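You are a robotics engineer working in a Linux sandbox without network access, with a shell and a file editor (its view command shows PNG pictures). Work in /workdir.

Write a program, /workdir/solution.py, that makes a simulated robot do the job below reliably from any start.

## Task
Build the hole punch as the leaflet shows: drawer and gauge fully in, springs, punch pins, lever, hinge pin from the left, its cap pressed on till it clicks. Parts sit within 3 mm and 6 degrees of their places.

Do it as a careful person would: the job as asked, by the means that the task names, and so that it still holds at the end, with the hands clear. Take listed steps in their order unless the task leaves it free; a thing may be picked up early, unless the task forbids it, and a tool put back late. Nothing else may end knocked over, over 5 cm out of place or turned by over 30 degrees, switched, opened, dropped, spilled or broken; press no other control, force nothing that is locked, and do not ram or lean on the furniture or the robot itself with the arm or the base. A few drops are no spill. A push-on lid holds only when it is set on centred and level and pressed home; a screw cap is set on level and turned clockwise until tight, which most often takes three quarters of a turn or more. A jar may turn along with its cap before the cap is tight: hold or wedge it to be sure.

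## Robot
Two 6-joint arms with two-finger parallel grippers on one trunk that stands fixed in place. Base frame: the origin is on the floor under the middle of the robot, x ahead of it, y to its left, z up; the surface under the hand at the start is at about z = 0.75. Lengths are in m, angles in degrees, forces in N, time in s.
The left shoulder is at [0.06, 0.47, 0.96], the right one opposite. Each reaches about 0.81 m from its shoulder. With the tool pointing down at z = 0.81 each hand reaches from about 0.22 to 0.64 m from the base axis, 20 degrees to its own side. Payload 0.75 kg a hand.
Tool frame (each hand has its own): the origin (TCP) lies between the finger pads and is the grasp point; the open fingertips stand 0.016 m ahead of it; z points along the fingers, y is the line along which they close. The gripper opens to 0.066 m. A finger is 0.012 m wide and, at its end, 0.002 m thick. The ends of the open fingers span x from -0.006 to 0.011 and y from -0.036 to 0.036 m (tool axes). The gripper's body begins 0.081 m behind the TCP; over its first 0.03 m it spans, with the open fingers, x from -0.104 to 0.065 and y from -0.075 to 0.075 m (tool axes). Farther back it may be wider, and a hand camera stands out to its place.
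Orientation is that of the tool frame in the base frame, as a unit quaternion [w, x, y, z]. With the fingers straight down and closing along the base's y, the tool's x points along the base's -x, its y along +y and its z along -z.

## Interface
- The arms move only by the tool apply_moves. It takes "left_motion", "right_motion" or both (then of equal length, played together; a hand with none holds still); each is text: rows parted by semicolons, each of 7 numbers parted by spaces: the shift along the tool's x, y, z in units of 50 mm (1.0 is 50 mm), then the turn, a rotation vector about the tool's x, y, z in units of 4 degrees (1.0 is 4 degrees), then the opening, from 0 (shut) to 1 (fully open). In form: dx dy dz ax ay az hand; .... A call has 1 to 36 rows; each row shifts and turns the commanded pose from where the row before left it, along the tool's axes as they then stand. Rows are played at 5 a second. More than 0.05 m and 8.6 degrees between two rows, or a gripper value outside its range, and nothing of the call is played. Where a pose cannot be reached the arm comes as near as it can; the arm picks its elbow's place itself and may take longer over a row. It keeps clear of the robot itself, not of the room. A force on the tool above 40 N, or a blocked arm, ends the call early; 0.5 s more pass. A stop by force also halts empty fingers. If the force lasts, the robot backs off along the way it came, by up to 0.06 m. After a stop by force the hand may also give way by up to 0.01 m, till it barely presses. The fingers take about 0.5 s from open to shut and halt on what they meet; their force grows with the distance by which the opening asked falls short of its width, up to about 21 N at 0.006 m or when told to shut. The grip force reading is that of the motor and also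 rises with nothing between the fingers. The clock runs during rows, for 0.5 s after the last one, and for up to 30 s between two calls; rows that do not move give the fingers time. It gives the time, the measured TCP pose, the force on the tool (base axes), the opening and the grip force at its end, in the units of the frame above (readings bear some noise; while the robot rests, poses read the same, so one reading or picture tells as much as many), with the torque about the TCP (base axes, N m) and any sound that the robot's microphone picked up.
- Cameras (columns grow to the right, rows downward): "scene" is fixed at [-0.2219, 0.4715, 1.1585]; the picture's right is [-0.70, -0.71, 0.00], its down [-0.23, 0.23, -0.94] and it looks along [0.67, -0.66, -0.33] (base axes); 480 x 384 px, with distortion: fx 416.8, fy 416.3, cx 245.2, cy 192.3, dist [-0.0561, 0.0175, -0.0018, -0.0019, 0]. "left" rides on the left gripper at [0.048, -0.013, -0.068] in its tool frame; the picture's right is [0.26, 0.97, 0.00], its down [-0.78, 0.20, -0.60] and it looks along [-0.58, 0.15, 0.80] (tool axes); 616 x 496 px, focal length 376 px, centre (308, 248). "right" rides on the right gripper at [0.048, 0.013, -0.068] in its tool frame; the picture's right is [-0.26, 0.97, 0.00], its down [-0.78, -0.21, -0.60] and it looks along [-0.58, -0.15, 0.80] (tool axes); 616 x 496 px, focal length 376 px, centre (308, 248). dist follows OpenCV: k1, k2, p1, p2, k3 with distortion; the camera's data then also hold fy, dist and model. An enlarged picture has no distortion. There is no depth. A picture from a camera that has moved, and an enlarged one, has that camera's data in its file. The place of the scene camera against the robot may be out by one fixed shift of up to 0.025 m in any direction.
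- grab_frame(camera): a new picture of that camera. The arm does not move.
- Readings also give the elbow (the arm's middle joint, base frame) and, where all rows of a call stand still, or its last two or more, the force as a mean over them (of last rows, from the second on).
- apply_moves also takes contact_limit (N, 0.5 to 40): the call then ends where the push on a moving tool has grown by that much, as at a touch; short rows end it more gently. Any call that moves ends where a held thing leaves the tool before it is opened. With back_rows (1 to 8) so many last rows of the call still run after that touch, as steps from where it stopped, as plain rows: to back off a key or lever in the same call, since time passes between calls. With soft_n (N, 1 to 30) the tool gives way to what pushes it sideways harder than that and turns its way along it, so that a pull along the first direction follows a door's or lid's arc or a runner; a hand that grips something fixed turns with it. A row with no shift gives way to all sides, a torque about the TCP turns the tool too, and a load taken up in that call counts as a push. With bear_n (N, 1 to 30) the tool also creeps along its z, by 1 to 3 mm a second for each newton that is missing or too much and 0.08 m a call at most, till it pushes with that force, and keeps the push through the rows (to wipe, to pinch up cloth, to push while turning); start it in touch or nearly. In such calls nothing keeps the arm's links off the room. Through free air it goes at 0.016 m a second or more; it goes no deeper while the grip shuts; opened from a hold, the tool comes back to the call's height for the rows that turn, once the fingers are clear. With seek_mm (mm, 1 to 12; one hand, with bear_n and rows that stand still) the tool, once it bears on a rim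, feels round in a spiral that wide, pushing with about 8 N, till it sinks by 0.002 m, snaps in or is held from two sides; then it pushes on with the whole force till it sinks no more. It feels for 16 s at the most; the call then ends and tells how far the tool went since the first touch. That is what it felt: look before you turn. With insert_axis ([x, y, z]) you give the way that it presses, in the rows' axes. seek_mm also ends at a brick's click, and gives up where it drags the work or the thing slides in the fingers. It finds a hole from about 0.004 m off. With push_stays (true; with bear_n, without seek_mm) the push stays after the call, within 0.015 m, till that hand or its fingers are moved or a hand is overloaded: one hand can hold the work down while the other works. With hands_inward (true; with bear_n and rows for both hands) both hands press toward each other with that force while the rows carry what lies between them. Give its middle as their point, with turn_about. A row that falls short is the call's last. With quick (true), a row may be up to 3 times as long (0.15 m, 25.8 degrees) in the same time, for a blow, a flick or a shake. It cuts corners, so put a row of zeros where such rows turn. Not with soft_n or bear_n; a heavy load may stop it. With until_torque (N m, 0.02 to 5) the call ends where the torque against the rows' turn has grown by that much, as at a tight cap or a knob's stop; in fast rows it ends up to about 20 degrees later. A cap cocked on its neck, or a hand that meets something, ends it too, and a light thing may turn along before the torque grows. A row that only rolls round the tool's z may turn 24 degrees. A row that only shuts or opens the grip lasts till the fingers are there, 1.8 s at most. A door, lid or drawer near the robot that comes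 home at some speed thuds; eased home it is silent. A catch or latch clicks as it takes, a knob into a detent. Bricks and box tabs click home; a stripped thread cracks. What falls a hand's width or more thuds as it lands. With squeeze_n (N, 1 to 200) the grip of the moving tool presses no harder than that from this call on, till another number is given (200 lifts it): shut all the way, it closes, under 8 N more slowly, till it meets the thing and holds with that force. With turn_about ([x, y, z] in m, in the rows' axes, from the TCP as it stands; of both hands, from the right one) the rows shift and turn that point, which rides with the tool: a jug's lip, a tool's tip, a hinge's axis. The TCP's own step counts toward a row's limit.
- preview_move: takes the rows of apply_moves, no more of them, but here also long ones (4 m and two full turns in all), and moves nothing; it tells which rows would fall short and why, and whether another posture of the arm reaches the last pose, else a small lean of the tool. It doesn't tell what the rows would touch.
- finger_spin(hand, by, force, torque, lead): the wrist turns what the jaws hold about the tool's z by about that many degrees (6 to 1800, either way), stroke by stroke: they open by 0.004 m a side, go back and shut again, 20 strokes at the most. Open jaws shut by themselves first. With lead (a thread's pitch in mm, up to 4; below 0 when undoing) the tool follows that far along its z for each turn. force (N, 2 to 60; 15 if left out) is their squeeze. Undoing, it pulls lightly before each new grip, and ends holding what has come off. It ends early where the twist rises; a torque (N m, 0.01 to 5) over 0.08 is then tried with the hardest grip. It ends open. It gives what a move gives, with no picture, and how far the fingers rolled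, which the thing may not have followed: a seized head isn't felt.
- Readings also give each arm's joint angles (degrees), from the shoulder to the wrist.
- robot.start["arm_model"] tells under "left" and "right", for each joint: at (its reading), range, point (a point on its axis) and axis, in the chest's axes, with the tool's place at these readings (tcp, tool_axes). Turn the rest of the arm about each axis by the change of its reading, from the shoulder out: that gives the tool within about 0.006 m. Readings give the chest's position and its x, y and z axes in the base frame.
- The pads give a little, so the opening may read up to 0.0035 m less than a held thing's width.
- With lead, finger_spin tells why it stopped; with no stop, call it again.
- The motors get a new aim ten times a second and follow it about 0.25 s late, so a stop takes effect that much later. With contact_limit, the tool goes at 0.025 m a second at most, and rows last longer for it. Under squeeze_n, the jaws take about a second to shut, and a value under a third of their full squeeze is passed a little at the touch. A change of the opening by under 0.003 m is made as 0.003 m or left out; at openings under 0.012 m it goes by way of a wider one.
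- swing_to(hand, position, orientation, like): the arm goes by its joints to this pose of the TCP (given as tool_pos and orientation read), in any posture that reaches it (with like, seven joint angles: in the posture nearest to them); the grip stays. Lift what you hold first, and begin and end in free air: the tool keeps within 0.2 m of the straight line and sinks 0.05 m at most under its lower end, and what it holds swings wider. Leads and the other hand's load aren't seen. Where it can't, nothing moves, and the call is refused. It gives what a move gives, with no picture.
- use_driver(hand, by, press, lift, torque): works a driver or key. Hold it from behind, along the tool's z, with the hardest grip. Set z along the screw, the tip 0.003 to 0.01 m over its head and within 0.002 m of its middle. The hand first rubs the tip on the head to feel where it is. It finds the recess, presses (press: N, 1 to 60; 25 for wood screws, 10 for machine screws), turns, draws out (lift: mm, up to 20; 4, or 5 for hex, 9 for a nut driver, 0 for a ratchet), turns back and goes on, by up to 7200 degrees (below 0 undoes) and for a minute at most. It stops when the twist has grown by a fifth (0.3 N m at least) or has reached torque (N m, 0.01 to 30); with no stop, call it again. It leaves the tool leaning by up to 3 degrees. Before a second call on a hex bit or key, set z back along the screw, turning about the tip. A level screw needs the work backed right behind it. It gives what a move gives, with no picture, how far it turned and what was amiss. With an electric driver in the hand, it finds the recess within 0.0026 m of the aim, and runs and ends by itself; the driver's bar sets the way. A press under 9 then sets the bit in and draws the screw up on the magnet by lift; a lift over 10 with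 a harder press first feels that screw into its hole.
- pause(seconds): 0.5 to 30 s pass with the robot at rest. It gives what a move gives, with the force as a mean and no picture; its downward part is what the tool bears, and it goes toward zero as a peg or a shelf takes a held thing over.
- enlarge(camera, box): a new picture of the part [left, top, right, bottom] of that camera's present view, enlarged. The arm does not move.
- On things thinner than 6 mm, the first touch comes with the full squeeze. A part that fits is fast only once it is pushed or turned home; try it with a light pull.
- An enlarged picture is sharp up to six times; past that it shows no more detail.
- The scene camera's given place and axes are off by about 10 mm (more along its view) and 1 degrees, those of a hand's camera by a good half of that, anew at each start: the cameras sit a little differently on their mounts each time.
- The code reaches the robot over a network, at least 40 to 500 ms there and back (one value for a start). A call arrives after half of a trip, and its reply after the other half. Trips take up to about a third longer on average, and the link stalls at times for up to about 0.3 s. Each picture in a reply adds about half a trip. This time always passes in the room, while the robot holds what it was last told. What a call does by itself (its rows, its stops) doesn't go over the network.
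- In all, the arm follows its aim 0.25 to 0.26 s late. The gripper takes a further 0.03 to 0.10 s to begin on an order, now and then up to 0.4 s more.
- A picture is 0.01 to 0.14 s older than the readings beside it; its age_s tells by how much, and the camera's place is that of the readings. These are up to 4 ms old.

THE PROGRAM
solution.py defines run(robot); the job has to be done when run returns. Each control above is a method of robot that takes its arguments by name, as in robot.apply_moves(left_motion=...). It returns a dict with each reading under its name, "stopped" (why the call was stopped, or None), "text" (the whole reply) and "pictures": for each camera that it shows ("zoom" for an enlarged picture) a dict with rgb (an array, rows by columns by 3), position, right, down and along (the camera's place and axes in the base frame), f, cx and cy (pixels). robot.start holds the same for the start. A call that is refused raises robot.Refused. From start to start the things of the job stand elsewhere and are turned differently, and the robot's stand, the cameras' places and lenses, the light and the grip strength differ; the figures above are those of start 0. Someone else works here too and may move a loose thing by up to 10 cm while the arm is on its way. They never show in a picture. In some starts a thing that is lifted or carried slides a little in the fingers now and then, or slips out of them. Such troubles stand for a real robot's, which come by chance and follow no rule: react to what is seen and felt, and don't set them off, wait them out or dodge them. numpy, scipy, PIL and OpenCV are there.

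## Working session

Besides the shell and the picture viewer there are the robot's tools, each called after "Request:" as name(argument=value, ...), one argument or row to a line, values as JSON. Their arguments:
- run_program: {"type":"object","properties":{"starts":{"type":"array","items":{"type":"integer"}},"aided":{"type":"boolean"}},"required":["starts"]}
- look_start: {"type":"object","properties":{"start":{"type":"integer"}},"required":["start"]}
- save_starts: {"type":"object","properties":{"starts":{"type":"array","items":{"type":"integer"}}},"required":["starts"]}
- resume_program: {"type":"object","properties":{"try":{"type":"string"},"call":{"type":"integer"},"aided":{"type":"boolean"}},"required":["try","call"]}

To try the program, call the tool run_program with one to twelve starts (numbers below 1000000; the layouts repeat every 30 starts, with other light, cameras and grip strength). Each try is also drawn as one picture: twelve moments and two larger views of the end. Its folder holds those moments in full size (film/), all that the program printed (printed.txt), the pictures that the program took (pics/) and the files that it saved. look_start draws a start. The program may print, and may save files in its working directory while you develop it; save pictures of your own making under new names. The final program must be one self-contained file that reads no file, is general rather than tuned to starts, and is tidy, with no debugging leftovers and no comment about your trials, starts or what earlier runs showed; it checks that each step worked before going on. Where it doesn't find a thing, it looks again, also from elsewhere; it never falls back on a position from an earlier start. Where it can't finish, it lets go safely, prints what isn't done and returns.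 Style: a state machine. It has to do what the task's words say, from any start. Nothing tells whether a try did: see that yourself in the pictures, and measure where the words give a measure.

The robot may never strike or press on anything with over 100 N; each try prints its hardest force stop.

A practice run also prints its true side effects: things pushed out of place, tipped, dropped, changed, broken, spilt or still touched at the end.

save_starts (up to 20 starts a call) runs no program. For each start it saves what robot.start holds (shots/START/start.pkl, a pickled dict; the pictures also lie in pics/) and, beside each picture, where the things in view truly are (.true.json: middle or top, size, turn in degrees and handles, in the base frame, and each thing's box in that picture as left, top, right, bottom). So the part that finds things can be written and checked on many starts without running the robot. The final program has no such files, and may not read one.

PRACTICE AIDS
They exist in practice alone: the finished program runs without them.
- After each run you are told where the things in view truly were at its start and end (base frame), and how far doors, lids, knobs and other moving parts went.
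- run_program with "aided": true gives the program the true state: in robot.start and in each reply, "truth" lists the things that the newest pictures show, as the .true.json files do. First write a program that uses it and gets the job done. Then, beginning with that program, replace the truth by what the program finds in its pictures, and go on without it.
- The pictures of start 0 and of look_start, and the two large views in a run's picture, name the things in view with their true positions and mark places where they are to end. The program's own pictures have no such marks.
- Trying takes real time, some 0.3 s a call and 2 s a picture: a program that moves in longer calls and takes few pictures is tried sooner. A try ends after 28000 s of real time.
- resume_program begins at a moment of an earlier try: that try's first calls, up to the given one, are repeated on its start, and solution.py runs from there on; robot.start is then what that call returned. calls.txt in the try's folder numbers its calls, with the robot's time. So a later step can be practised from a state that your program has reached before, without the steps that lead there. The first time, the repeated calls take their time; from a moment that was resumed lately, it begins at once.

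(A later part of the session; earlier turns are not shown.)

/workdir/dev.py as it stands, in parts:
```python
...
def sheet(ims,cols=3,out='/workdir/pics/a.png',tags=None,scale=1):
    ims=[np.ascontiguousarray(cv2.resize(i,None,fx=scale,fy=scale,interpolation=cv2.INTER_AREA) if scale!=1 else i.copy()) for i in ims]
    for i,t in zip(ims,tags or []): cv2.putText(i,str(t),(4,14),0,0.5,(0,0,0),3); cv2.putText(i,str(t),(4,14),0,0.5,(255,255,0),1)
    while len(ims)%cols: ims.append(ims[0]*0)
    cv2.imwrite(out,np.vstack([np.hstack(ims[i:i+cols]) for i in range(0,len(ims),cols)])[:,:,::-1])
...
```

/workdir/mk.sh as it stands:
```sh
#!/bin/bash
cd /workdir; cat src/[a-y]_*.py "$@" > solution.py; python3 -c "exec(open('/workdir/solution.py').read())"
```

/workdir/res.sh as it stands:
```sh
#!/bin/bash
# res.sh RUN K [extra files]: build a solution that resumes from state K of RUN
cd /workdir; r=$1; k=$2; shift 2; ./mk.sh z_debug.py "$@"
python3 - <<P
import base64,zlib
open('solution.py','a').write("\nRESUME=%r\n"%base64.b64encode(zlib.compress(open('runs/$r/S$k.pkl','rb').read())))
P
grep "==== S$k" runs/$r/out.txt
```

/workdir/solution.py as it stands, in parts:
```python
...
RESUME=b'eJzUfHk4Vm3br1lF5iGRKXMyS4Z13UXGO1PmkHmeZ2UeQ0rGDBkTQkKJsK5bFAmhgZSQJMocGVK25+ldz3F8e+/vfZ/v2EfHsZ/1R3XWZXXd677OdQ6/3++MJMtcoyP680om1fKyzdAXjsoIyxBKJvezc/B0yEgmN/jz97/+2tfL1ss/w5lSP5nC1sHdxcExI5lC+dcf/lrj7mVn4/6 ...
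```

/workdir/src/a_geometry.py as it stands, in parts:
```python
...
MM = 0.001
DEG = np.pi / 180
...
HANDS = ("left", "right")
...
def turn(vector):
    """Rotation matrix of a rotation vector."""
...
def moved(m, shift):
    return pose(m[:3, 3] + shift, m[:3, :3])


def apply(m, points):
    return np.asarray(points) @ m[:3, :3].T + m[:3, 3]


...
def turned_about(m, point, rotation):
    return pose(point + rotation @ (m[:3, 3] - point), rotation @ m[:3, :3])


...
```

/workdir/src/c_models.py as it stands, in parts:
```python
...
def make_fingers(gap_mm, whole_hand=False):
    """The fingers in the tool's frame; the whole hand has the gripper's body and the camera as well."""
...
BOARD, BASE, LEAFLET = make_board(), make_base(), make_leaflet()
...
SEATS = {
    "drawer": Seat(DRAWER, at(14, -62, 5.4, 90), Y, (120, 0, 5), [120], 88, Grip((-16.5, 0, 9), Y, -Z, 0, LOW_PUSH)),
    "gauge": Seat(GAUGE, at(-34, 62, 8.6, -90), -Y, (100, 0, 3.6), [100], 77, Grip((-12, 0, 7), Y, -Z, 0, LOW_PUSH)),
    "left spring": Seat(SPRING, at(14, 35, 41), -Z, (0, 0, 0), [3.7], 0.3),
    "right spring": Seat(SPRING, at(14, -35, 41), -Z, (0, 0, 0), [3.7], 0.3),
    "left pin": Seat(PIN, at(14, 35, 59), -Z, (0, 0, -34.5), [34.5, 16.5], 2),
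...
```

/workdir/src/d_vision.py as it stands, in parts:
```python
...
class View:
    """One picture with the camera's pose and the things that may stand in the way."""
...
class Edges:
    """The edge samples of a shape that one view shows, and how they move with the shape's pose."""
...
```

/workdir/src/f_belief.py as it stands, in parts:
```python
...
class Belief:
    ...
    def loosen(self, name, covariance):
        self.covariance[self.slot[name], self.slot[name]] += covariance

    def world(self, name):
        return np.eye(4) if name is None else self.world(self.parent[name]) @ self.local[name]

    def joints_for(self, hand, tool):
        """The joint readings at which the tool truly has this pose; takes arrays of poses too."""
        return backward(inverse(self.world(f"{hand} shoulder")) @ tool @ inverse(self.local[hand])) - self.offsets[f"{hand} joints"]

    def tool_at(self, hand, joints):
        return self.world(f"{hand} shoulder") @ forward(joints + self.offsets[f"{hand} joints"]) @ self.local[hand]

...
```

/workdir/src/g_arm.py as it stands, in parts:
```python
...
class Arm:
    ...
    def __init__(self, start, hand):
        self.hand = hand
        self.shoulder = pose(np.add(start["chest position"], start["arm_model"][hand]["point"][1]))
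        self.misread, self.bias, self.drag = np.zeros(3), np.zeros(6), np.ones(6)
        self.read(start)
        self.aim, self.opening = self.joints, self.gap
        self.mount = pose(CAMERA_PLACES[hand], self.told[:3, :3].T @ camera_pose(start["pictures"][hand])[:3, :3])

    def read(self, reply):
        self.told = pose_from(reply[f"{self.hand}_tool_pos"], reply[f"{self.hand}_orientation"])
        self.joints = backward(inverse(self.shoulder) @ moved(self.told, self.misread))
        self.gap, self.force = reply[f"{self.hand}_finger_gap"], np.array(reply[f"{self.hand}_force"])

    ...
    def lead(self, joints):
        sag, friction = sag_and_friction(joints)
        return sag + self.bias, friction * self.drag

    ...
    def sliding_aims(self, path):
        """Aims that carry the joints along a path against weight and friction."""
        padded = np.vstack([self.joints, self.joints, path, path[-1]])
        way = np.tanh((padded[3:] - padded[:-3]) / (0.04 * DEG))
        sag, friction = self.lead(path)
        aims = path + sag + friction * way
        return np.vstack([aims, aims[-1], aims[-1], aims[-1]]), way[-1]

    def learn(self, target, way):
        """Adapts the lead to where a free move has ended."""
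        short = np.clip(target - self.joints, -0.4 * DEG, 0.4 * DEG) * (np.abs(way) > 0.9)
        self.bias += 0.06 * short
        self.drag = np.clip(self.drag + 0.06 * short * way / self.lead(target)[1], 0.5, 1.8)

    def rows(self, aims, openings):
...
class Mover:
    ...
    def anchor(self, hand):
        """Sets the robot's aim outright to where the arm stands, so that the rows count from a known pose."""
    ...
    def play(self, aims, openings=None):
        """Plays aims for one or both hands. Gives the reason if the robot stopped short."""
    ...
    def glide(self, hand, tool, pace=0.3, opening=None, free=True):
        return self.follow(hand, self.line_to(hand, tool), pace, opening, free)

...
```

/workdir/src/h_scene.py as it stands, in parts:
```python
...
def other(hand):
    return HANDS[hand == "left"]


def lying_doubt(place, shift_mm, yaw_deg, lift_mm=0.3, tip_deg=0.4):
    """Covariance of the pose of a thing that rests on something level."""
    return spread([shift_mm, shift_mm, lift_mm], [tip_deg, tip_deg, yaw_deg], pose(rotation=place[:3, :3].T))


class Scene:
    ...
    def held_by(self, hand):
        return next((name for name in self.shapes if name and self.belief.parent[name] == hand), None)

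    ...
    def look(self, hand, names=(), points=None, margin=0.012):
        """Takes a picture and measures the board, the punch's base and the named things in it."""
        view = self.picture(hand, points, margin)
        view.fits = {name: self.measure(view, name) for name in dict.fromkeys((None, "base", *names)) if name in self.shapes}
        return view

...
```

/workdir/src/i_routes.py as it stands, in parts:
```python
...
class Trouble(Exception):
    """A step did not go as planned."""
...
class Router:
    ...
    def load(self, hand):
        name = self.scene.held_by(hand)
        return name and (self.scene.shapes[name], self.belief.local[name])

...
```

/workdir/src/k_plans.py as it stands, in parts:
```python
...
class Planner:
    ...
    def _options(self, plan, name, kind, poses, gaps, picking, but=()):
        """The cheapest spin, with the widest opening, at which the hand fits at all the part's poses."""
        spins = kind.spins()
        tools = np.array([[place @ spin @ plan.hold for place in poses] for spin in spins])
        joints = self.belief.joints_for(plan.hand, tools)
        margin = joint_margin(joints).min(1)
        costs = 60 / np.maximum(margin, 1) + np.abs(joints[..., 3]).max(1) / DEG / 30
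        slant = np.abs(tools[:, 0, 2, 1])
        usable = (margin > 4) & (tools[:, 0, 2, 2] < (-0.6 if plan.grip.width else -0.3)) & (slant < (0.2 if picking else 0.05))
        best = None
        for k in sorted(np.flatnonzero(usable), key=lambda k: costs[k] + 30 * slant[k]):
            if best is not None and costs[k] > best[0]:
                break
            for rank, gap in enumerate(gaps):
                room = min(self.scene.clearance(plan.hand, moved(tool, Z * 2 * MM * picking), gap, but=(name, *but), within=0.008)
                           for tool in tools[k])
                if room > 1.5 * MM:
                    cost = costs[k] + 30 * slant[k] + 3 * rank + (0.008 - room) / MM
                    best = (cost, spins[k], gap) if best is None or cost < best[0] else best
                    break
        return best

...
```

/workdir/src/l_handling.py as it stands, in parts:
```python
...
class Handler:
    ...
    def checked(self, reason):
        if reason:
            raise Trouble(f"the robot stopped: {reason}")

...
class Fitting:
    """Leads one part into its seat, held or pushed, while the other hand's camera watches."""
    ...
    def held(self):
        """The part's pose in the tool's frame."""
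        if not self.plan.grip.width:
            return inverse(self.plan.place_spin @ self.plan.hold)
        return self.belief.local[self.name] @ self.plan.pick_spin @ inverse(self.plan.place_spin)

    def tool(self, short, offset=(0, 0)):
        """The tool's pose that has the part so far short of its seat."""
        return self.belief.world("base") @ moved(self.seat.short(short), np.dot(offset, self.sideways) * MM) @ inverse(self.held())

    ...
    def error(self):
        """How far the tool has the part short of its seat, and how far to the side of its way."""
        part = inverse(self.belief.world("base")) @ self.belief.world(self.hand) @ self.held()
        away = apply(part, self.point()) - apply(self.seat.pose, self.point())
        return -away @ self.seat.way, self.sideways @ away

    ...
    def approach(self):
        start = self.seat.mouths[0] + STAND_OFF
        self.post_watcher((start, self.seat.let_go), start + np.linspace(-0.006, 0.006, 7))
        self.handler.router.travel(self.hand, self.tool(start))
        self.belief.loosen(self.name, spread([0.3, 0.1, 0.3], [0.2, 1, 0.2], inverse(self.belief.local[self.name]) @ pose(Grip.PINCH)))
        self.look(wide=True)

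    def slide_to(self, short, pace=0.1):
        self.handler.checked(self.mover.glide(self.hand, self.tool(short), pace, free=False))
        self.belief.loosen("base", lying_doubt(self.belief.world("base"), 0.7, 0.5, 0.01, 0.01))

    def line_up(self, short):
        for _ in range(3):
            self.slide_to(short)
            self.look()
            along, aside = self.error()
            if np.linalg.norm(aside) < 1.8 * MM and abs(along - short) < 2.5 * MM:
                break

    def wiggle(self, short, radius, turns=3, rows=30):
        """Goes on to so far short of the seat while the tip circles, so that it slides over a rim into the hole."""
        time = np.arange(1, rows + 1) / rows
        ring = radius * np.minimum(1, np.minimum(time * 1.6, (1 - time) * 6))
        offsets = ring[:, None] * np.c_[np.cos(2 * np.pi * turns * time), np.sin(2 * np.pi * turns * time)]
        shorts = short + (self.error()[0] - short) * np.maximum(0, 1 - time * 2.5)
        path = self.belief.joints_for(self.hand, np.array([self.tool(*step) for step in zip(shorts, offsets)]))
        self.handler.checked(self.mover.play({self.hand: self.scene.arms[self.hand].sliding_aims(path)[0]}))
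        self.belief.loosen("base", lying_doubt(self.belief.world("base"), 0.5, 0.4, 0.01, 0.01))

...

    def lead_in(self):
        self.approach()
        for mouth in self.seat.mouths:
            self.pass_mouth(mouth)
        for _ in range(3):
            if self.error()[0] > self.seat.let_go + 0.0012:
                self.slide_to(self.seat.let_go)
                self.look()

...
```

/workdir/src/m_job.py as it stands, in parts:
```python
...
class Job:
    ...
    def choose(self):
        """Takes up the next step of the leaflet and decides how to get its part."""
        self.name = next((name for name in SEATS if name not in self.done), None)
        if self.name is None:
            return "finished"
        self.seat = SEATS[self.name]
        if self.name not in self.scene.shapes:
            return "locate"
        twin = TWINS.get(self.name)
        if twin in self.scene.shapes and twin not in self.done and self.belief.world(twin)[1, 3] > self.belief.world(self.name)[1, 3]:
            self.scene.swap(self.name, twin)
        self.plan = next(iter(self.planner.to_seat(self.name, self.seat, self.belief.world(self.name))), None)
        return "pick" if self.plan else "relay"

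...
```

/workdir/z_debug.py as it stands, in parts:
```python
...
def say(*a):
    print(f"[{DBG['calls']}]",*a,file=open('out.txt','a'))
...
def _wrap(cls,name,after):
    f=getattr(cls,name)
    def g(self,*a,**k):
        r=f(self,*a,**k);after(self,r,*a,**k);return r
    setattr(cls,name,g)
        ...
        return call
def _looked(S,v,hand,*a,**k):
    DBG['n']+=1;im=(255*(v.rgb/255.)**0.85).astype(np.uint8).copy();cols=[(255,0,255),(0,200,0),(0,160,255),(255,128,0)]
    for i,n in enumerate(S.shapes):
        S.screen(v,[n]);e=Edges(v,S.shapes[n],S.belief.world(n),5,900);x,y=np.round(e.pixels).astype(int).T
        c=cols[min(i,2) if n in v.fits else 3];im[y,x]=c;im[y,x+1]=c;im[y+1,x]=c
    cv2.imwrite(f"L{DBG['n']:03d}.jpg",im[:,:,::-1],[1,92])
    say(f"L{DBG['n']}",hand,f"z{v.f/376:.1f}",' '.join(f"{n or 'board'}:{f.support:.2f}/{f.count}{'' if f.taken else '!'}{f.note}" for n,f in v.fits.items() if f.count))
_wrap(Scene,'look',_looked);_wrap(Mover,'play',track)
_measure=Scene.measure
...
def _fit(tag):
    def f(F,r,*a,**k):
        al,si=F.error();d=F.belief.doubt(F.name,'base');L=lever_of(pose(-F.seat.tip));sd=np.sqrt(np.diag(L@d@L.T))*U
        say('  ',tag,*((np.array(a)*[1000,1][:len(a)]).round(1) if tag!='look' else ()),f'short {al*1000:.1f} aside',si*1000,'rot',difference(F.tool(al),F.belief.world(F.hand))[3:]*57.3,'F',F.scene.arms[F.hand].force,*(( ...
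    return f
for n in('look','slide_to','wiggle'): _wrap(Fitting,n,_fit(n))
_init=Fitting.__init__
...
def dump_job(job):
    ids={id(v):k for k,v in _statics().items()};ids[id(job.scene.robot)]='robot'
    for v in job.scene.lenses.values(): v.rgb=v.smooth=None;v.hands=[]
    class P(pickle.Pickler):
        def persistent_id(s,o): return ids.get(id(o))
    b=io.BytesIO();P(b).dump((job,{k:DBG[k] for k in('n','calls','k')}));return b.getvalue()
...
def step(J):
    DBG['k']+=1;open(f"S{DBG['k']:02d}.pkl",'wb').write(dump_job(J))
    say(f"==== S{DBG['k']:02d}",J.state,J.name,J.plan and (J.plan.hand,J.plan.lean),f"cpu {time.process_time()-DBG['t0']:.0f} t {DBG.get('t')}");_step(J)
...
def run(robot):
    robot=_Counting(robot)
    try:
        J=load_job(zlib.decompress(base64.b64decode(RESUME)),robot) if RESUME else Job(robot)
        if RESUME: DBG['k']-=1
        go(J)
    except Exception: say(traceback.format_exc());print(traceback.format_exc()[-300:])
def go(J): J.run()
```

```bash
cd /workdir; python3 - <<'E'
s=open('src/g_arm.py').read()
s=s.replace("self.misread, self.bias, self.drag = np.zeros(3), np.zeros(6), np.ones(6)","self.misread, self.drag = np.zeros(3), np.ones(6)")
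s=s.replace("return sag + self.bias, friction * self.drag","return sag, friction * self.drag")
s=s.replace('''        """Adapts the lead to where a free move has ended."""
        short = np.clip(target - self.joints, -0.4 * DEG, 0.4 * DEG) * (np.abs(way) > 0.9)
        self.bias += 0.06 * short
        self.drag = np.clip(self.drag + 0.06 * short * way / self.lead(target)[1], 0.5, 1.8)
''','''        """Where a free move has ended tells where the robot's aim truly lies, and how strong the friction is."""
        short = target - self.joints
        self.aim = self.aim - 0.35 * short / max(1, np.abs(short).max() / (2 * DEG))
        sliding = np.clip(short, -0.3 * DEG, 0.3 * DEG) * (np.abs(way) > 0.9)
        self.drag = np.clip(self.drag + 0.05 * sliding * way / self.lead(target)[1], 0.6, 1.7)
''')
open('src/g_arm.py','w').write(s)
E
cat > x1.py <<'E'
def steer(M,hand,point,goals,holds=3):
    arm,B=M.arms[hand],M.belief
    here=apply(B.world(hand),point)
    rates=np.array([apply(B.tool_at(hand,arm.joints+np.eye(6)[k]*1e-5),point)-here for k in range(3)]).T/1e-5
    path=arm.joints+np.pad(np.linalg.solve(rates,(np.array(goals)-here).T).T,((0,0),(0,3)))
    aims,way=arm.sliding_aims(path)
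    aims[:,3:]=arm.aim[3:]
    return M.play({hand:aims})
def go(J):
    for h in HANDS: J.mover.anchor(h)
    F=Fitting(J.handler,J.name,J.seat,J.plan);F.approach();M=J.mover;B=J.belief;h=F.hand;rng=np.random.default_rng(0)
    for k in range(3): M.glide(h,F.tool(0.016-0.003*k),0.15)
    def spot(short,off): return apply(B.world('base')@moved(F.seat.short(short),np.dot(off,F.sideways)),F.seat.tip)
    for mode in ('big','all','tilt'):
      def tool(s,off):
        T=F.tool(s,off*1000)
        return turned_about(moved(T,Z*0.0013),spot(s+0.0013,off),turn(T[:3,1]*12*DEG)) if mode=='tilt' else T
      for trial in range(6):
        M.glide(h,moved(B.world(h),Z*0.008),0.15,free=False);M.glide(h,tool(0.008,rng.normal(size=2)*0.0012),0.15)
        if trial%3==0: F.look()
        tip=apply(F.held(),F.seat.tip);off=np.zeros(2);res=[]
        for k in range(8):
            now=F.error()[0];top=0.007
            shorts=list(np.linspace(now,top,3)[1:])+[top]+list(np.linspace(top,0.0005,6)[1:])
            if mode=='big': steer(M,h,tip,[spot(s,off) for s in shorts])
            else: M.play({h:M.arms[h].sliding_aims(B.joints_for(h,np.array([tool(s,off) for s in shorts])))[0]})
            al,si=F.error();res.append(f"{al*1000:.1f}({si[0]*1000:.1f},{si[1]*1000:.1f})")
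            if al<0.0022+0.0013*(mode=='tilt'): break
            off=np.clip(off-0.4*si,-0.004,0.004)
        say('PECK',mode,*res,'t',DBG['t'])
      F.look()
E
./res.sh 020_start0 14 x1.py
```

```text
[159] ==== S14 insert left spring ('left', 20) cpu 11 t 364.1
```

Request:
resume_program(
  try="020_start0",
  call=159,
)

```text
start 0: the program ran to its end; ended at 589 s after 100 calls; force stops 0; side effects: punch spring is still touched; punch base is still touched; picture: runs/026_start0/film.png
truly, at the start (base frame, m): chip drawer middle [0.339, -0.333, 0.771], turned 48.0 degrees; paper gauge middle [0.293, 0.213, 0.773], turned -90.0 degrees; return spring middle [0.492, 0.041, 0.771], turned 38.0 degrees; punch pin middle [0.492, -0.103, 0.783], turned -168.0 degrees; return spring middle [0.48, 0.125, 0.771], turned -90.0 degrees; punch pin middle [0.508, -0.177, 0.783], turned -115.0 degrees; punch lever middle [0.429, 0.225, 0.779], turned -90.0 degrees; hinge pin middle [0.434, -0.316, 0.774], turned 0.0 degrees; pin cap middle [0.49, -0.328, 0.774], turned -157.0 degrees; punch base middle [0.375, -0.05, 0.806], turned -90.0 degrees; punch parts board middle [0.395, -0.05, 0.765], turned -90.0 degrees; punch leaflet middle [0.663, -0.062, 0.883], turned -88.0 degrees; index card middle [0.66, 0.32, 0.751], turned -87.0 degrees
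truly, at the end (base frame, m): chip drawer middle [0.39, -0.061, 0.776], turned -89.0 degrees; paper gauge middle [0.341, -0.031, 0.782], turned -89.0 degrees; return spring middle [0.492, 0.041, 0.771], turned 38.0 degrees; return spring middle [0.39, -0.015, 0.815], turned -87.0 degrees; punch lever middle [0.429, 0.225, 0.779], turned -90.0 degrees; hinge pin middle [0.434, -0.316, 0.774], turned 0.0 degrees; pin cap middle [0.49, -0.328, 0.774], turned -157.0 degrees; punch base middle [0.375, -0.048, 0.806], turned -89.0 degrees; punch parts board middle [0.395, -0.05, 0.765], turned -90.0 degrees; punch leaflet middle [0.663, -0.062, 0.883], turned -88.0 degrees
```

```bash
cd /workdir; cut -c1-220 runs/026_start0/out.txt | sed 's/ sd \[.*//' | grep -v "^\[[0-9]*\] L"
```

```text
[162] watch right True [ 166.08 -150.75  181.32]
[168]    look short 14.8 aside [-0.72  1.37] rot [-0.27 -0.37 -0.21] F [-4.9  7.7  0.5]
[175]    look short 7.0 aside [ 0.17 -1.96] rot [-0.49  0.01 -0.41] F [-2.   3.6 -0.6]
[178] PECK big 4.4(0.7,1.7) 2.7(0.8,0.9) 1.8(0.5,-0.7) t 402.9
[182] PECK big 3.0(0.6,-0.7) 1.6(0.2,0.4) t 413.6
[185] PECK big 1.7(-0.4,0.6) t 421.2
[189]    look short 7.9 aside [1.82 2.7 ] rot [ 0.26  0.04 -0.11] F [ 2.4 -4.4 -0.9]
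[191] PECK big 4.4(1.4,-0.4) 1.5(0.3,0.7) t 433.2
[194] PECK big 0.8(0.3,0.7) t 441.0
[197] PECK big 1.3(-0.0,-0.5) t 448.6
[199]    look short 1.1 aside [-0.05 -0.3 ] rot [-0.26  0.5  -0.22] F [-7.  12.5  1.5]
[203]    look short 7.8 aside [-1.53 -0.36] rot [ 0.21 -0.06 -0.06] F [ 1.6 -3.5 -0.3]
[204] PECK all 0.9(0.0,0.6) t 459.1
[207] PECK all 0.2(-0.5,-0.7) t 466.7
[210] PECK all 0.6(-0.3,-0.2) t 474.3
[214]    look short 8.5 aside [0.56 0.44] rot [-0.16 -0.09 -0.01] F [-2.9  5.  -1.5]
[215] PECK all 0.3(0.2,0.5) t 483.6
[218] PECK all 0.5(-0.4,1.0) t 491.3
[221] PECK all 0.3(-0.6,0.5) t 498.9
[223]    look short -0.1 aside [-0.49  0.35] rot [-0.12 -0.31 -0.  ] F [-0.9  3.4  5.7]
[227]    look short 10.1 aside [-0.82  0.92] rot [ 0.2  12.1  -0.12] F [-3.7  6.1 -0.5]
[231] PECK tilt 3.8(-0.7,1.0) 4.8(-0.9,0.8) 4.4(1.0,0.8) 3.3(-0.5,0.7) t 521.2
[234] PECK tilt 3.5(0.1,0.5) t 528.8
[238] PECK tilt 3.6(0.2,0.6) 3.2(0.1,0.4) t 539.3
[242]    look short 11.4 aside [-2.66 -1.04] rot [-0.13 12.18  0.13] F [-8.4 13.9 -0.8]
[243] PECK tilt 3.3(-0.4,1.0) t 548.3
[253] PECK tilt 4.4(0.6,0.9) 3.7(0.1,1.1) 3.8(-1.2,0.2) 4.0(0.5,0.8) 3.7(0.3,0.8) 3.9(-1.0,0.4) 4.2(-0.1,0.9) 3.7(-0.0,0.7) t 576.8
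[257] PECK tilt 3.8(0.1,0.5) 3.4(-0.4,0.2) t 587.5
[259]    look short 3.1 aside [-0.81  0.79] rot [-0.27 11.81 -0.04] F [-7.8 12.9  5.6]
```

```bash
cd /workdir; ls runs/024_start0/pics | head -50 | tr '\n' ' '; python3 - <<'E'
import cv2,numpy as np
ims=[]
for i in (101,111,113):
    a=cv2.imread(f'runs/024_start0/L{i}.jpg')[20:220,100:320];ims.append(cv2.resize(a,None,fx=2.4,fy=2.4,interpolation=cv2.INTER_CUBIC))
cv2.imwrite('pics/a.png',np.hstack(ims))
E
```

```text
240_zoom.json 240_zoom.png 242_right.json 242_right.png 245_right.json 245_right.png 246_zoom.json 246_zoom.png 247_left.json 247_left.png 248_zoom.json 248_zoom.png 250_zoom.json 250_zoom.png 251_zoom.json 251_zoom.png 253_zoom.json 253_zoom.png 254_zoom.json 254_zoom.png 256_zoom.json 256_zoom.png 257_zoom.json 257_zoom.png 260_zoom.json 260_zoom.png 261_zoom.json 261_zoom.png 281_zoom.json 281_zoom.png 282_zoom.json 282_zoom.png 305_zoom.json 305_zoom.png 306_zoom.json 306_zoom.png 309_zoom.json 309_zoom.png 310_zoom.json 310_zoom.png 
```

View /workdir/pics/a.png

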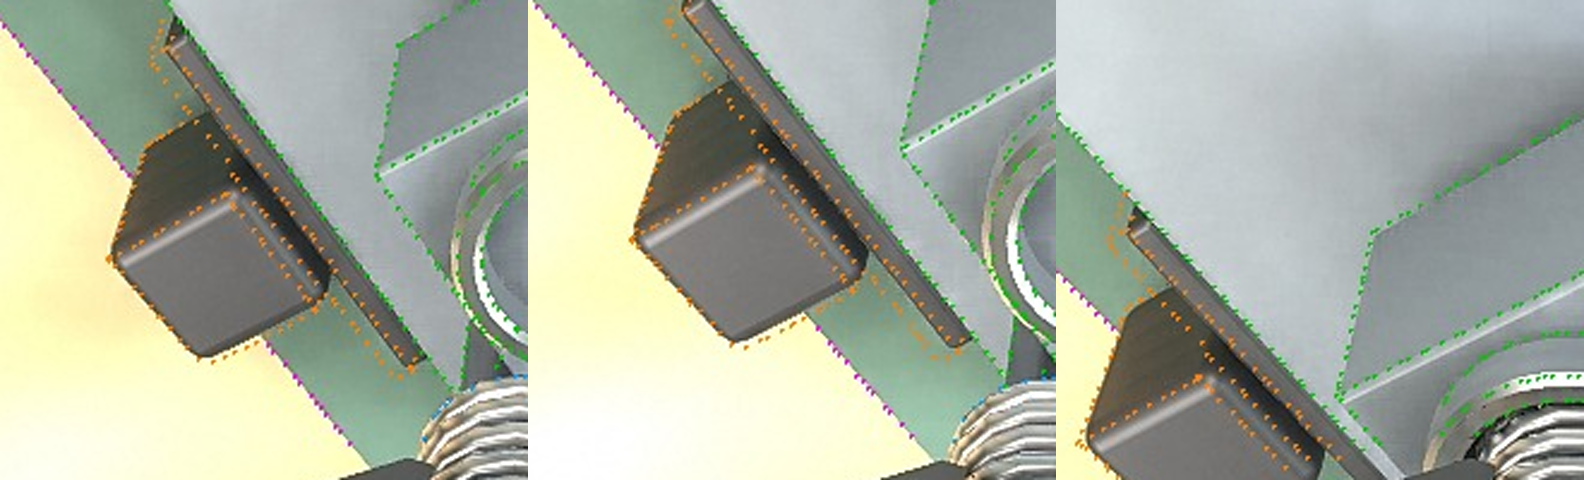

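```bash
cd /workdir; python3 - <<'E'
import json,glob
for s in (0,1,4):
  f=sorted(glob.glob(f'shots/{s}/pics/*scene*.true.json'))
  if f:
    d=json.load(open(f[0]))
    for t in (d if isinstance(d,list) else d.get('things',d)): print(s,{k:v for k,v in t.items() if k!='box'}) if 'drawer' in str(t) or (s==0) else 0
E
grep -n "drawer" runs/020_start0/out.txt | cut -c1-150 | head -14
```

```text
0 {'name': 'chip drawer', 'centre': [0.339, -0.333, 0.771], 'size': [0.137, 0.036, 0.018], 'yaw': 48.0, 'tilt': 0, 'foot_top_z': [0.762, 0.78]}
0 {'name': 'paper gauge', 'centre': [0.293, 0.213, 0.773], 'size': [0.112, 0.018, 0.023], 'yaw': -90.0, 'tilt': 0, 'foot_top_z': [0.762, 0.785]}
0 {'name': 'return spring', 'centre': [0.492, 0.041, 0.771], 'size': [0.013, 0.013, 0.018], 'yaw': 38.0, 'tilt': 0, 'foot_top_z': [0.762, 0.78]}
0 {'name': 'punch pin', 'centre': [0.492, -0.103, 0.783], 'size': [0.014, 0.014, 0.042], 'yaw': -168.0, 'tilt': 0, 'foot_top_z': [0.762, 0.804]}
0 {'name': 'return spring', 'centre': [0.48, 0.125, 0.771], 'size': [0.013, 0.013, 0.018], 'yaw': -90.0, 'tilt': 0, 'foot_top_z': [0.762, 0.78]}
0 {'name': 'punch pin', 'centre': [0.508, -0.177, 0.783], 'size': [0.014, 0.014, 0.042], 'yaw': -115.0, 'tilt': 0, 'foot_top_z': [0.762, 0.804]}
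0 {'name': 'punch lever', 'centre': [0.429, 0.225, 0.779], 'size': [0.103, 0.11, 0.018], 'yaw': -90.0, 'tilt': 0, 'foot_top_z': [0.77, 0.788]}
0 {'name': 'hinge pin', 'centre': [0.434, -0.316, 0.774], 'size': [0.012, 0.012, 0.136], 'yaw': 0.0, 'tilt': 90, 'foot_top_z': [0.767, 0.782]}
0 {'name': 'pin cap', 'centre': [0.49, -0.328, 0.774], 'size': [0.012, 0.012, 0.016], 'yaw': -157.0, 'tilt': 90, 'foot_top_z': [0.768, 0.78]}
0 {'name': 'punch base', 'centre': [0.375, -0.05, 0.806], 'size': [0.124, 0.116, 0.086], 'yaw': -90.0, 'tilt': 0, 'foot_top_z': [0.763, 0.849]}
0 {'name': 'punch parts board', 'centre': [0.395, -0.05, 0.765], 'size': [0.69, 0.28, 0.03], 'yaw': -90.0, 'tilt': 0, 'foot_top_z': [0.75, 0.78]}
0 {'name': 'punch leaflet', 'centre': [0.663, -0.062, 0.883], 'size': [0.42, 0.193, 0.265], 'yaw': -88.0, 'tilt': 0, 'foot_top_z': [0.75, 1.015]}
0 {'name': 'index card', 'centre': [0.66, 0.32, 0.751], 'size': [0.127, 0.076, 0.002], 'yaw': -87.0, 'tilt': 0, 'foot_top_z': [0.749, 0.753]}
1 {'name': 'chip drawer', 'centre': [0.255, -0.311, 0.771], 'size': [0.137, 0.036, 0.018], 'yaw': -90.0, 'tilt': 0, 'foot_top_z': [0.762, 0.78]}
4 {'name': 'chip drawer', 'centre': [0.344, -0.339, 0.771], 'size': [0.137, 0.036, 0.018], 'yaw': -109.0, 'tilt': 0, 'foot_top_z': [0.762, 0.78]}
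1:[57] ==== S04 insert drawer ('right', 12) cpu 0 t None
4:[63] L15 left z1.0 board:0.90/312(0.2,0.1d) base:0.82/490(0.1,0.0d) drawer:0.81/79(1.3,0.7d)
5:[64] L16 left z5.0 board:0.99/47(0.1,0.0d) base:0.75/490(0.0,0.1d) drawer:0.81/323(1.2,1.5d)
6:[65] L17 right z1.0 board:0.66/84(0.6,0.3d) base:0.76/397(0.4,0.1d) drawer:0.88/272(0.1,0.0d)
7:[66] L18 right z2.0 board:0.55/19(0.0,0.0d) base:0.71/284(0.1,0.0d) drawer:0.83/330(0.0,0.1d)
10:[68] L19 left z5.0 board:0.99/49(0.0,0.0d) base:0.78/490(0.3,0.0d) drawer:0.85/259(0.4,0.1d)
11:[69] L20 right z2.0 board:0.57/12!(0.0,0.0d) base:0.75/278(0.1,0.1d) drawer:0.83/330(0.0,0.0d)
14:[71] L21 left z4.9 board:0.99/44(0.0,0.0d) base:0.78/490(0.4,0.2d) drawer:0.83/196(0.1,0.1d)
15:[72] L22 right z2.0 base:0.74/280(0.2,0.1d) drawer:0.86/244(0.1,0.0d)
18:[74] L23 left z4.5 board:0.99/24(0.0,0.0d) base:0.79/490(0.1,0.0d) drawer:0.87/67(0.2,0.2d)
19:[75] L24 right z2.0 board:0.68/27(0.3,0.0d) base:0.79/436(0.6,0.3d) drawer:0.85/149(0.0,0.0d)
21:[77] ==== S05 check drawer ('right', 12) cpu 3 t 226.9
22:[78] L25 left z1.0 board:0.92/300(0.2,0.0d) base:0.81/490(0.2,0.0d) drawer:0.71/87(1.1,0.6d)
23:[79] L26 left z3.8 board:0.97/76(0.0,0.0d) base:0.80/490(0.0,0.0d) drawer:0.76/316(6.6,5.0d)
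```

```bash
cd /workdir; python3 - <<'E'
s=open('src/l_handling.py').read()
a=s.index("    def wiggle(self");b=s.index("    def lead_in(self)")
s=s[:a]+'''    def peck(self, back, goal, offset):
        """Draws back to one distance from the seat and goes straight on to another."""
        shorts = [*np.linspace(self.error()[0], back, 3)[1:], back, *np.linspace(back, goal, 6)[1:]]
        path = self.belief.joints_for(self.hand, np.array([self.tool(short, offset) for short in shorts]))
        self.handler.checked(self.mover.play({self.hand: self.scene.arms[self.hand].sliding_aims(path)[0]}))
        self.belief.loosen("base", lying_doubt(self.belief.world("base"), 0.3, 0.25, 0.01, 0.01))

    def pass_mouth(self, mouth):
        """Pecks at a hole, in a widening spiral, until the part is seen to have gone in."""
        back, goal = mouth + 0.0035, max(mouth - 0.0045, self.seat.let_go)
        for series in range(6):
            if series or self.error()[0] > back + 0.002:
                self.line_up(back)
            stray = np.zeros(2)
            for count in range(4 * series, 4 * series + 4):
                spot = 0.09 * MM * count * np.array([np.cos(2.4 * count), np.sin(2.4 * count)])
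                self.peck(back, goal, spot - stray)
                short, aside = self.error()
                if short < (mouth + goal) / 2:
                    break
                stray += 0.4 * np.clip(aside - spot, -4 * MM, 4 * MM)
            self.look()
            if self.error()[0] < (mouth + goal) / 2:
                return
        raise Trouble(f"the {self.name} does not go in")

'''+s[b:]
s=s.replace("np.dot(offset, self.sideways) * MM)","np.dot(offset, self.sideways))")
s=s.replace('''    def slide_to(self, short, pace=0.1):
        self.handler.checked(self.mover.glide(self.hand, self.tool(short), pace, free=False))
''','''    def slide_to(self, short, pace=0.1):
        free = self.plan.grip.width > 0 and short > self.seat.mouths[0] + 0.002
        self.handler.checked(self.mover.glide(self.hand, self.tool(short), pace, free=free))
''')
open('src/l_handling.py','w').write(s)
s=open('src/k_plans.py').read()
s=s.replace("costs = 60 / np.maximum(margin, 1) + np.abs(joints[..., 3]).max(1) / DEG / 30",
"stretch = np.maximum(0, 60 - joints[..., 2].min(1) / DEG)\n        costs = 60 / np.maximum(margin, 1) + np.abs(joints[..., 3]).max(1) / DEG / 30 + stretch / 3")
open('src/k_plans.py','w').write(s)
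s=open('z_debug.py').read()
a=s.index("def _looked");b=s.index("_wrap(Scene,'look',_looked)")
s=s[:a]+'''def _looked(S,v,hand,*a,**k):
    DBG['n']+=1
    d=dict(jpg=cv2.imencode('.jpg',v.rgb[:,:,::-1],[1,96])[1],f=v.f,centre=v.centre,camera=v.camera,hand=hand,things={n:S.belief.world(n) for n in S.shapes},fits=list(v.fits),
           tools={h:(S.belief.world(h),S.arms[h].gap+0.002*(S.held_by(h) is not None)) for h in HANDS})
    pickle.dump(d,open(f"L{DBG['n']:03d}.pkl",'wb'))
    say(f"L{DBG['n']}",hand,f"z{v.f/376:.1f}",' '.join(f"{n or 'board'}:{f.support:.2f}/{f.count}{'' if f.taken else '!'}{f.note}" for n,f in v.fits.items() if f.count))
'''+s[b:]
s=s.replace("for n in('look','slide_to','wiggle')","for n in('look','slide_to','peck')")
s=s.replace("*((np.array(a)*[1000,1][:len(a)]).round(1) if tag!='look' else ())","*((round(a[tag=='peck']*1000,1),) if tag!='look' else ())")
s=s.replace("        if RESUME: DBG['k']-=1\n","        if RESUME:\n            DBG['k']-=1\n            for h in HANDS: J.mover.anchor(h)\n")
open('z_debug.py','w').write(s)
E
cat > looks.py <<'E'
exec(open('/workdir/dev.py').read())
def shape_of(n): return BOARD if n is None else BASE if n=='base' else SEATS[n].kind.shape
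def get_look(run,i):
    d=pickle.load(open(f'/workdir/runs/{run}/L{i:03d}.pkl','rb'))
    v=View(dict(rgb=cv2.imdecode(d['jpg'],1)[:,:,::-1].copy(),f=d['f'],cx=d['centre'][0]+.5,cy=d['centre'][1]+.5),d['camera']);h=d['hand'];o=other(h)
    v.hands=[(make_fingers(round(d['tools'][h][1]/MM,1)),d['tools'][h][0],0.7*MM),(make_fingers(round(d['tools'][o][1]/MM),True),d['tools'][o][0],1.5*MM)];v.d=d;v.hand=h
    return v
def screen(v,but): v.screens=v.hands+[(shape_of(n),p,0.) for n,p in v.d['things'].items() if n not in but]
def drawn(v):
    im=(255*(v.rgb/255.)**0.85).astype(np.uint8).copy();cols=[(255,0,255),(0,200,0),(0,160,255),(255,128,0)]
    for i,(n,p) in enumerate(v.d['things'].items()):
        screen(v,[n]);e=Edges(v,shape_of(n),p,5,900);x,y=np.round(e.pixels).astype(int).T
        c=cols[min(i,2) if n in v.d['fits'] else 3];im[y,x]=c;im[y,x+1]=c;im[y+1,x]=c
    return im
E
cat > show.py <<'E'
exec(open('/workdir/looks.py').read())
I=[int(a) for a in sys.argv[2].split(',')]
sheet([drawn(get_look(sys.argv[1],i)) for i in I],int(sys.argv[3]) if len(sys.argv)>3 else 3,tags=I,scale=float(sys.argv[4]) if len(sys.argv)>4 else 0.85)
E
cat > o.sh <<'E'
#!/bin/bash
# o.sh RUN [L]: short log
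if [ -z "$2" ]; then cut -c1-175 /workdir/runs/$1/out.txt | sed 's/ sd \[.*//' | grep -v "^\[[0-9]*\] L"; else cut -c1-175 /workdir/runs/$1/out.txt | sed 's/ sd \[.*//'; fi
E
chmod +x o.sh
cat > x2.py <<'E'
def go(J):
    while J.state!='finished' and not (J.state=='insert' and J.name=='cap'): J.step()
    DBG['k']+=1;open(f"S{DBG['k']:02d}.pkl",'wb').write(dump_job(J));say(f"==== S{DBG['k']:02d} end")
E
./res.sh 020_start0 14 x2.py
```

```text
[159] ==== S14 insert left spring ('left', 20) cpu 11 t 364.1
```

Request:
resume_program(
  try="020_start0",
  call=159,
)

```text
start 0: the program ran to its end; ended at 537 s after 97 calls; force stops 0; side effects: none; picture: runs/027_start0/film.png
truly, at the start (base frame, m): chip drawer middle [0.339, -0.333, 0.771], turned 48.0 degrees; paper gauge middle [0.293, 0.213, 0.773], turned -90.0 degrees; return spring middle [0.492, 0.041, 0.771], turned 38.0 degrees; punch pin middle [0.492, -0.103, 0.783], turned -168.0 degrees; return spring middle [0.48, 0.125, 0.771], turned -90.0 degrees; punch pin middle [0.508, -0.177, 0.783], turned -115.0 degrees; punch lever middle [0.429, 0.225, 0.779], turned -90.0 degrees; hinge pin middle [0.434, -0.316, 0.774], turned 0.0 degrees; pin cap middle [0.49, -0.328, 0.774], turned -157.0 degrees; punch base middle [0.375, -0.05, 0.806], turned -90.0 degrees; punch parts board middle [0.395, -0.05, 0.765], turned -90.0 degrees; punch leaflet middle [0.663, -0.062, 0.883], turned -88.0 degrees; index card middle [0.66, 0.32, 0.751], turned -87.0 degrees
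truly, at the end (base frame, m): chip drawer middle [0.389, -0.061, 0.775], turned -90.0 degrees; paper gauge middle [0.341, -0.031, 0.782], turned -90.0 degrees; return spring middle [0.388, -0.085, 0.812], turned 4.0 degrees; punch pin middle [0.389, -0.014, 0.808], turned 170.0 degrees; return spring middle [0.388, -0.014, 0.812], turned -87.0 degrees; punch pin middle [0.508, -0.177, 0.783], turned -115.0 degrees; punch lever middle [0.429, 0.225, 0.779], turned -90.0 degrees; hinge pin middle [0.434, -0.316, 0.774], turned 0.0 degrees; pin cap middle [0.49, -0.328, 0.774], turned -157.0 degrees; punch base middle [0.375, -0.049, 0.806], turned -90.0 degrees; punch parts board middle [0.395, -0.05, 0.765], turned -90.0 degrees; punch leaflet middle [0.663, -0.062, 0.883], turned -88.0 degrees; index card middle [0.66, 0.32, 0.751], turned -87.0 degrees
)()
                 ~~~~~~~~~~~~~~~~~~~~~~~~~^^
  File "solution.py", line 1841, in choose
    self.scene.swap(self.name, twin)
    ~~~~~~~~~~~~~~~^^^^^^^^^^^^^^^^^
  File "solution.py", line 1081, in swap
    table[a], table[b] = table[b], table[a]
                         ~~~~~^^^
KeyError: None
```

```bash
cd /workdir; ./o.sh 027_start0 | head -60; grep "pin" runs/027_start0/out.txt | cut -c1-140 | grep "^\[[0-9]*\] L"
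```

```text
[161] ==== S14 insert left spring ('left', 20) cpu 0 t 366.5
[162] watch right True [ 166.31 -150.75  180.43]
[168]    look short 15.3 aside [-0.43  1.86] rot [ 0.11 -0.1  -0.17] F [-3.2  5.3 -0.8]
[169]    slide_to 7.2 short 7.8 aside [0.16 1.1 ] rot [-0.02  0.08 -0.2 ] F [-0.8  0.2 -1.2]
[171]    look short 7.9 aside [0.15 0.77] rot [-0.11 -0.15 -0.29] F [-0.8  0.2 -1.2]
[172]    peck 0.3 short 4.9 aside [1.54 2.05] rot [ 0.21 -0.46  0.07] F [-1.4  0.   6.6]
[173]    peck 0.3 short 1.1 aside [-0.14 -0.12] rot [-0.08 -0.06  0.13] F [ 0.8 -1.2  5.2]
[175]    look short 0.8 aside [-0.34 -0.2 ] rot [-0.09 -0.16  0.04] F [ 0.8 -1.2  5.2]
[177] ==== S15 check left spring ('left', 20) cpu 3 t 398.6
[181] check left spring choose [-0.26  0.74  0.21] [-0.33 -1.4  -0.93] base [-0.6   0.89  0.16] [ 0.01 -0.01  0.18]
[181] ==== S16 choose left spring ('left', 20) cpu 4 t 398.6
[181] ==== S17 pick right spring ('left', 28) cpu 4 t 398.6
[194] picked right spring left 28 gap 12.0 slip [ 0.77 -0.44  0.43 -0.67 -1.    0.33]
[194] ==== S18 insert right spring ('left', 28) cpu 5 t 431.0
[195] watch right True [ -16.78 -205.19  325.11]
[201]    look short 14.8 aside [-1.83  1.99] rot [0.01 0.41 0.15] F [-0.7  0.9 -1. ]
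[202]    slide_to 7.2 short 8.5 aside [-0.06  0.56] rot [ 0.18 -0.27 -0.1 ] F [ 0.7 -1.8 -0.5]
[204]    look short 8.2 aside [-0.08  0.91] rot [ 0.06 -0.13 -0.21] F [ 0.7 -1.8 -0.5]
[205]    peck 0.3 short 0.5 aside [0.09 0.1 ] rot [-0.12  0.2   0.12] F [-1.   2.1  4.6]
[207]    look short 0.4 aside [-0.    0.35] rot [-0.09  0.17 -0.03] F [-1.   2.1  4.6]
[209] ==== S19 check right spring ('left', 28) cpu 8 t 459.8
[213] check right spring choose [-0.38 -0.6   0.4 ] [ -0.03   0.22 -16.74] base [-0.48  1.27  0.15] [-0.01 -0.01  0.16]
[213] ==== S20 choose right spring ('left', 28) cpu 9 t 459.8
[213] ==== S21 pick left pin ('right', 20) cpu 9 t 459.8
[225] picked left pin right 20 gap 12.6 slip [-0.08 -0.26  0.87  2.06  0.37 -0.38]
[225] ==== S22 insert left pin ('right', 20) cpu 10 t 489.0
[226] watch left True [  4.78 245.29 313.96]
[232]    look short 45.2 aside [ 0.49 -0.91] rot [0.49 0.95 0.28] F [ 2.3  4.1 -0.9]
[233]    slide_to 38.0 short 38.9 aside [-1.08 -1.04] rot [-0.23 -0.1   0.02] F [-0.6 -0.2 -0.3]
[235]    look short 38.5 aside [-0.97 -1.  ] rot [-0.02 -0.13  0.05] F [-0.6 -0.2 -0.3]
[236]    peck 30.0 short 29.1 aside [-0.5   0.26] rot [ 0.06 -0.05 -0.14] F [-0.2  0.   3.1]
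[238]    look short 28.5 aside [-0.14  0.35] rot [ 0.06 -0.02 -0.25] F [-0.2  0.   3.1]
[239]    slide_to 20.0 short 18.5 aside [-0.52  1.68] rot [0.06 0.25 0.11] F [-2.  -0.7 -2.7]
[241]    look short 18.9 aside [-0.58  1.76] rot [-0.03  0.28 -0.04] F [-2.  -0.7 -2.7]
[242]    slide_to 20.0 short 19.2 aside [-0.22  1.16] rot [-0.07  0.19  0.02] F [-2.6 -2.6 -1.9]
[244]    look short 19.4 aside [-0.31  1.26] rot [-0.06  0.18 -0.09] F [-2.6 -2.6 -1.9]
[245]    peck 12.0 short 11.9 aside [0.64 0.29] rot [-0.03  0.09  0.05] F [0.6 1.2 2.6]
[247]    look short 11.4 aside [0.74 0.2 ] rot [ 0.03  0.11 -0.1 ] F [0.6 1.2 2.6]
[248]    slide_to 2.0 short 2.2 aside [ 0.03 -0.66] rot [-0.13 -0.18 -0.21] F [ 3.3  5.4 -0.8]
[250]    look short 2.1 aside [ 0.46 -0.59] rot [-0.17 -0.12 -0.12] F [ 3.3  5.4 -0.8]
[252] ==== S23 check left pin ('right', 20) cpu 15 t 534.2
[256] check left pin choose [0.41 0.44 0.54] [ -0.45   0.18 -29.94] base [-0.39  0.92  0.17] [ 0.03 -0.06  0.21]
[256] ==== S24 choose left pin ('right', 20) cpu 16 t 534.2
[256] Traceback (most recent call last):
  File "solution.py", line 1974, in run
    go(J)
    ~~^^^
  File "solution.py", line 1978, in go
    while J.state!='finished' and not (J.state=='insert' and J.name=='cap'): J.step()
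                                                                             ~~~~~~^^
  File "solution.py", line 1965, in step
    say(f"==== S{DBG['k']:02d}",J.state,J.name,J.plan and (J.plan.hand,J.plan.lean),f"cpu {time.process_time()-DBG['t0']:.0f} t {DBG.get('t')}");_step(J)
                                                                                                                                                 ~~~~~^^^
  File "solution.py", line 1816, in step
    self.state = getattr(self, self.state)()
                 ~~~~~~~~~~~~~~~~~~~~~~~~~^^
  File "solution.py", line 1841, in choose
    self.scene.swap(self.name, twin)
    ~~~~~~~~~~~~~~~^^^^^^^^^^^^^^^^^
  File "solution.py", line 1081, in swap
[216] L102 right z1.0 board:0.97/310(0.5,0.0d) base:0.73/178(0.6,0.1d) left pin:0.65/62(0.3,0.0d)
[217] L103 right z2.9 board:0.89/179(0.6,0.2d) left pin:0.80/171(0.4,0.3d)
[219] L104 right z2.5 board:0.92/187(0.6,0.2d) left pin:0.82/187(0.8,0.2d)
[225] L105 right z2.2 board:0.88/245(0.8,0.1d) left pin:0.79/180(1.0,2.1d)
[229] L107 left z1.0 board:0.98/318(0.1,0.0d) base:0.79/207(0.1,0.0d) left pin:0.77/20(1.1,0.5d)
[230] L108 left z5.0 board:0.98/25(0.1,0.0d) base:0.73/490(0.1,0.0d) left pin:0.78/99(0.5,0.8d)
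[231] L109 right z1.0 board:0.95/257(0.2,0.0d) base:0.79/277(0.9,0.1d) left pin:0.75/82(0.2,0.1d)
[232] L110 right z2.1 board:0.96/215(0.1,0.0d) base:0.75/466(0.5,0.1d) left pin:0.81/171(0.1,0.2d)
[234] L111 left z5.0 board:0.99/18(0.1,0.0d) base:0.72/490(0.2,0.0d) left pin:0.81/98(0.6,0.1d)
[235] L112 right z2.0 board:0.95/193(0.3,0.1d) base:0.76/490(0.4,0.1d) left pin:0.78/170(0.0,0.1d)
[237] L113 left z5.0 board:1.00/14!(0.0,0.0d) base:0.74/490(0.1,0.0d) left pin:0.89/69(0.3,0.1d)
[238] L114 right z2.0 board:0.96/158(0.2,0.0d) base:0.80/490(0.1,0.0d) left pin:0.80/147(0.0,0.0d)
[240] L115 left z5.0 base:0.72/490(0.2,0.0d) left pin:0.87/45(0.3,0.1d)
[241] L116 right z2.0 board:0.98/139(0.1,0.0d) base:0.78/490(0.2,0.0d) left pin:0.80/130(0.0,0.0d)
[243] L117 left z5.0 base:0.72/490(0.1,0.0d) left pin:0.90/47(0.1,0.1d)
[244] L118 right z2.0 board:0.97/140(0.0,0.0d) base:0.77/490(0.2,0.0d) left pin:0.79/130(0.0,0.0d)
[246] L119 left z5.0 board:1.00/6!(0.0,0.0d) base:0.70/490(0.1,0.0d) left pin:0.91/36(0.1,0.1d)
[247] L120 right z2.0 board:0.96/128(0.1,0.0d) base:0.76/490(0.1,0.0d) left pin:0.82/115(0.0,0.0d)
[249] L121 left z5.0 board:0.99/11!(0.0,0.0d) base:0.68/490(0.2,0.1d) left pin:0.92/31(0.2,0.0d)
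[250] L122 right z2.0 board:0.97/60(0.1,0.1d) base:0.76/490(0.3,0.1d) left pin:0.82/106(0.0,0.0d)
[253] L123 left z1.0 board:0.98/300(0.1,0.0d) base:0.77/197(0.1,0.0d) left pin:0.63/19(0.5,0.3d)
[254] L124 left z5.0 base:0.71/490(0.1,0.0d) left pin:0.86/95(0.5,0.3d)
[255] L125 right z1.0 board:0.95/263(0.3,0.1d) base:0.81/396(0.1,0.0d) left pin:0.74/48(1.2,0.2d)
[256] L126 right z2.7 board:1.00/116(0.1,0.0d) base:0.71/490(0.0,0.1d) left pin:0.84/132(0.1,0.2d)
```

```bash
cd /workdir; sed -i 's/twin = TWINS.get(self.name)/twin = TWINS.get(self.name, "")/' src/m_job.py; ./res.sh 027_start0 24 x2.py; tail -2 runs/027_start0/calls.txt
```

```text
[256] ==== S24 choose left pin ('right', 20) cpu 16 t 534.2
255 535.7 s grab_frame
256 536.3 s enlarge
```

Request:
resume_program(
  try="027_start0",
  call=256,
)

```text
start 0: the program ran to its end; ended at 835 s after 158 calls; force stops 0; side effects: punch axle is still touched; picture: runs/028_start0/film.png
truly, at the start (base frame, m): chip drawer middle [0.339, -0.333, 0.771], turned 48.0 degrees; paper gauge middle [0.293, 0.213, 0.773], turned -90.0 degrees; return spring middle [0.492, 0.041, 0.771], turned 38.0 degrees; punch pin middle [0.492, -0.103, 0.783], turned -168.0 degrees; return spring middle [0.48, 0.125, 0.771], turned -90.0 degrees; punch pin middle [0.508, -0.177, 0.783], turned -115.0 degrees; punch lever middle [0.429, 0.225, 0.779], turned -90.0 degrees; hinge pin middle [0.434, -0.316, 0.774], turned 0.0 degrees; pin cap middle [0.49, -0.328, 0.774], turned -157.0 degrees; punch base middle [0.375, -0.05, 0.806], turned -90.0 degrees; punch parts board middle [0.395, -0.05, 0.765], turned -90.0 degrees; punch leaflet middle [0.663, -0.062, 0.883], turned -88.0 degrees; index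 card middle [0.66, 0.32, 0.751], turned -87.0 degrees
truly, at the end (base frame, m): paper gauge middle [0.347, -0.019, 0.782], turned -72.0 degrees; punch pin middle [0.388, 0.011, 0.808], turned -178.0 degrees; return spring middle [0.388, 0.011, 0.812], turned -72.0 degrees; punch lever middle [0.384, -0.026, 0.838], turned -73.0 degrees; hinge pin middle [0.433, -0.316, 0.802], turned 1.0 degrees; pin cap middle [0.49, -0.328, 0.774], turned -157.0 degrees; punch base middle [0.385, -0.026, 0.806], turned -73.0 degrees; punch parts board middle [0.395, -0.05, 0.765], turned -90.0 degrees; punch leaflet middle [0.663, -0.062, 0.883], turned -88.0 degrees; white-clipped folder middle [0.745, -0.545, 0.763], turned -98.0 degrees; white-clipped folder cover middle [0.739, -0.558, 0.766], turned to -0.0 degrees (shut 0.0, open 182.0); navy folder middle [0.732, -0.585, 0.752], turned -97.0 degrees
truly, parts that move: white-clipped folder cover turns from 0 (shut) to 182 (open) degrees: -0 at the start, -0 to -0 on the way, -0 at the end
tenate(arrs, 0, dtype=dtype, casting=casting)
           ~~~~~~~~~~~~~~~^^^^^^^^^^^^^^^^^^^^^^^^^^^^^^^^^^^^^^^
ValueError: all the input array dimensions except for the concatenation axis must match exactly, but along dimension 1, the array at index 0 has size 6 and the array at index 1 has size 1
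```

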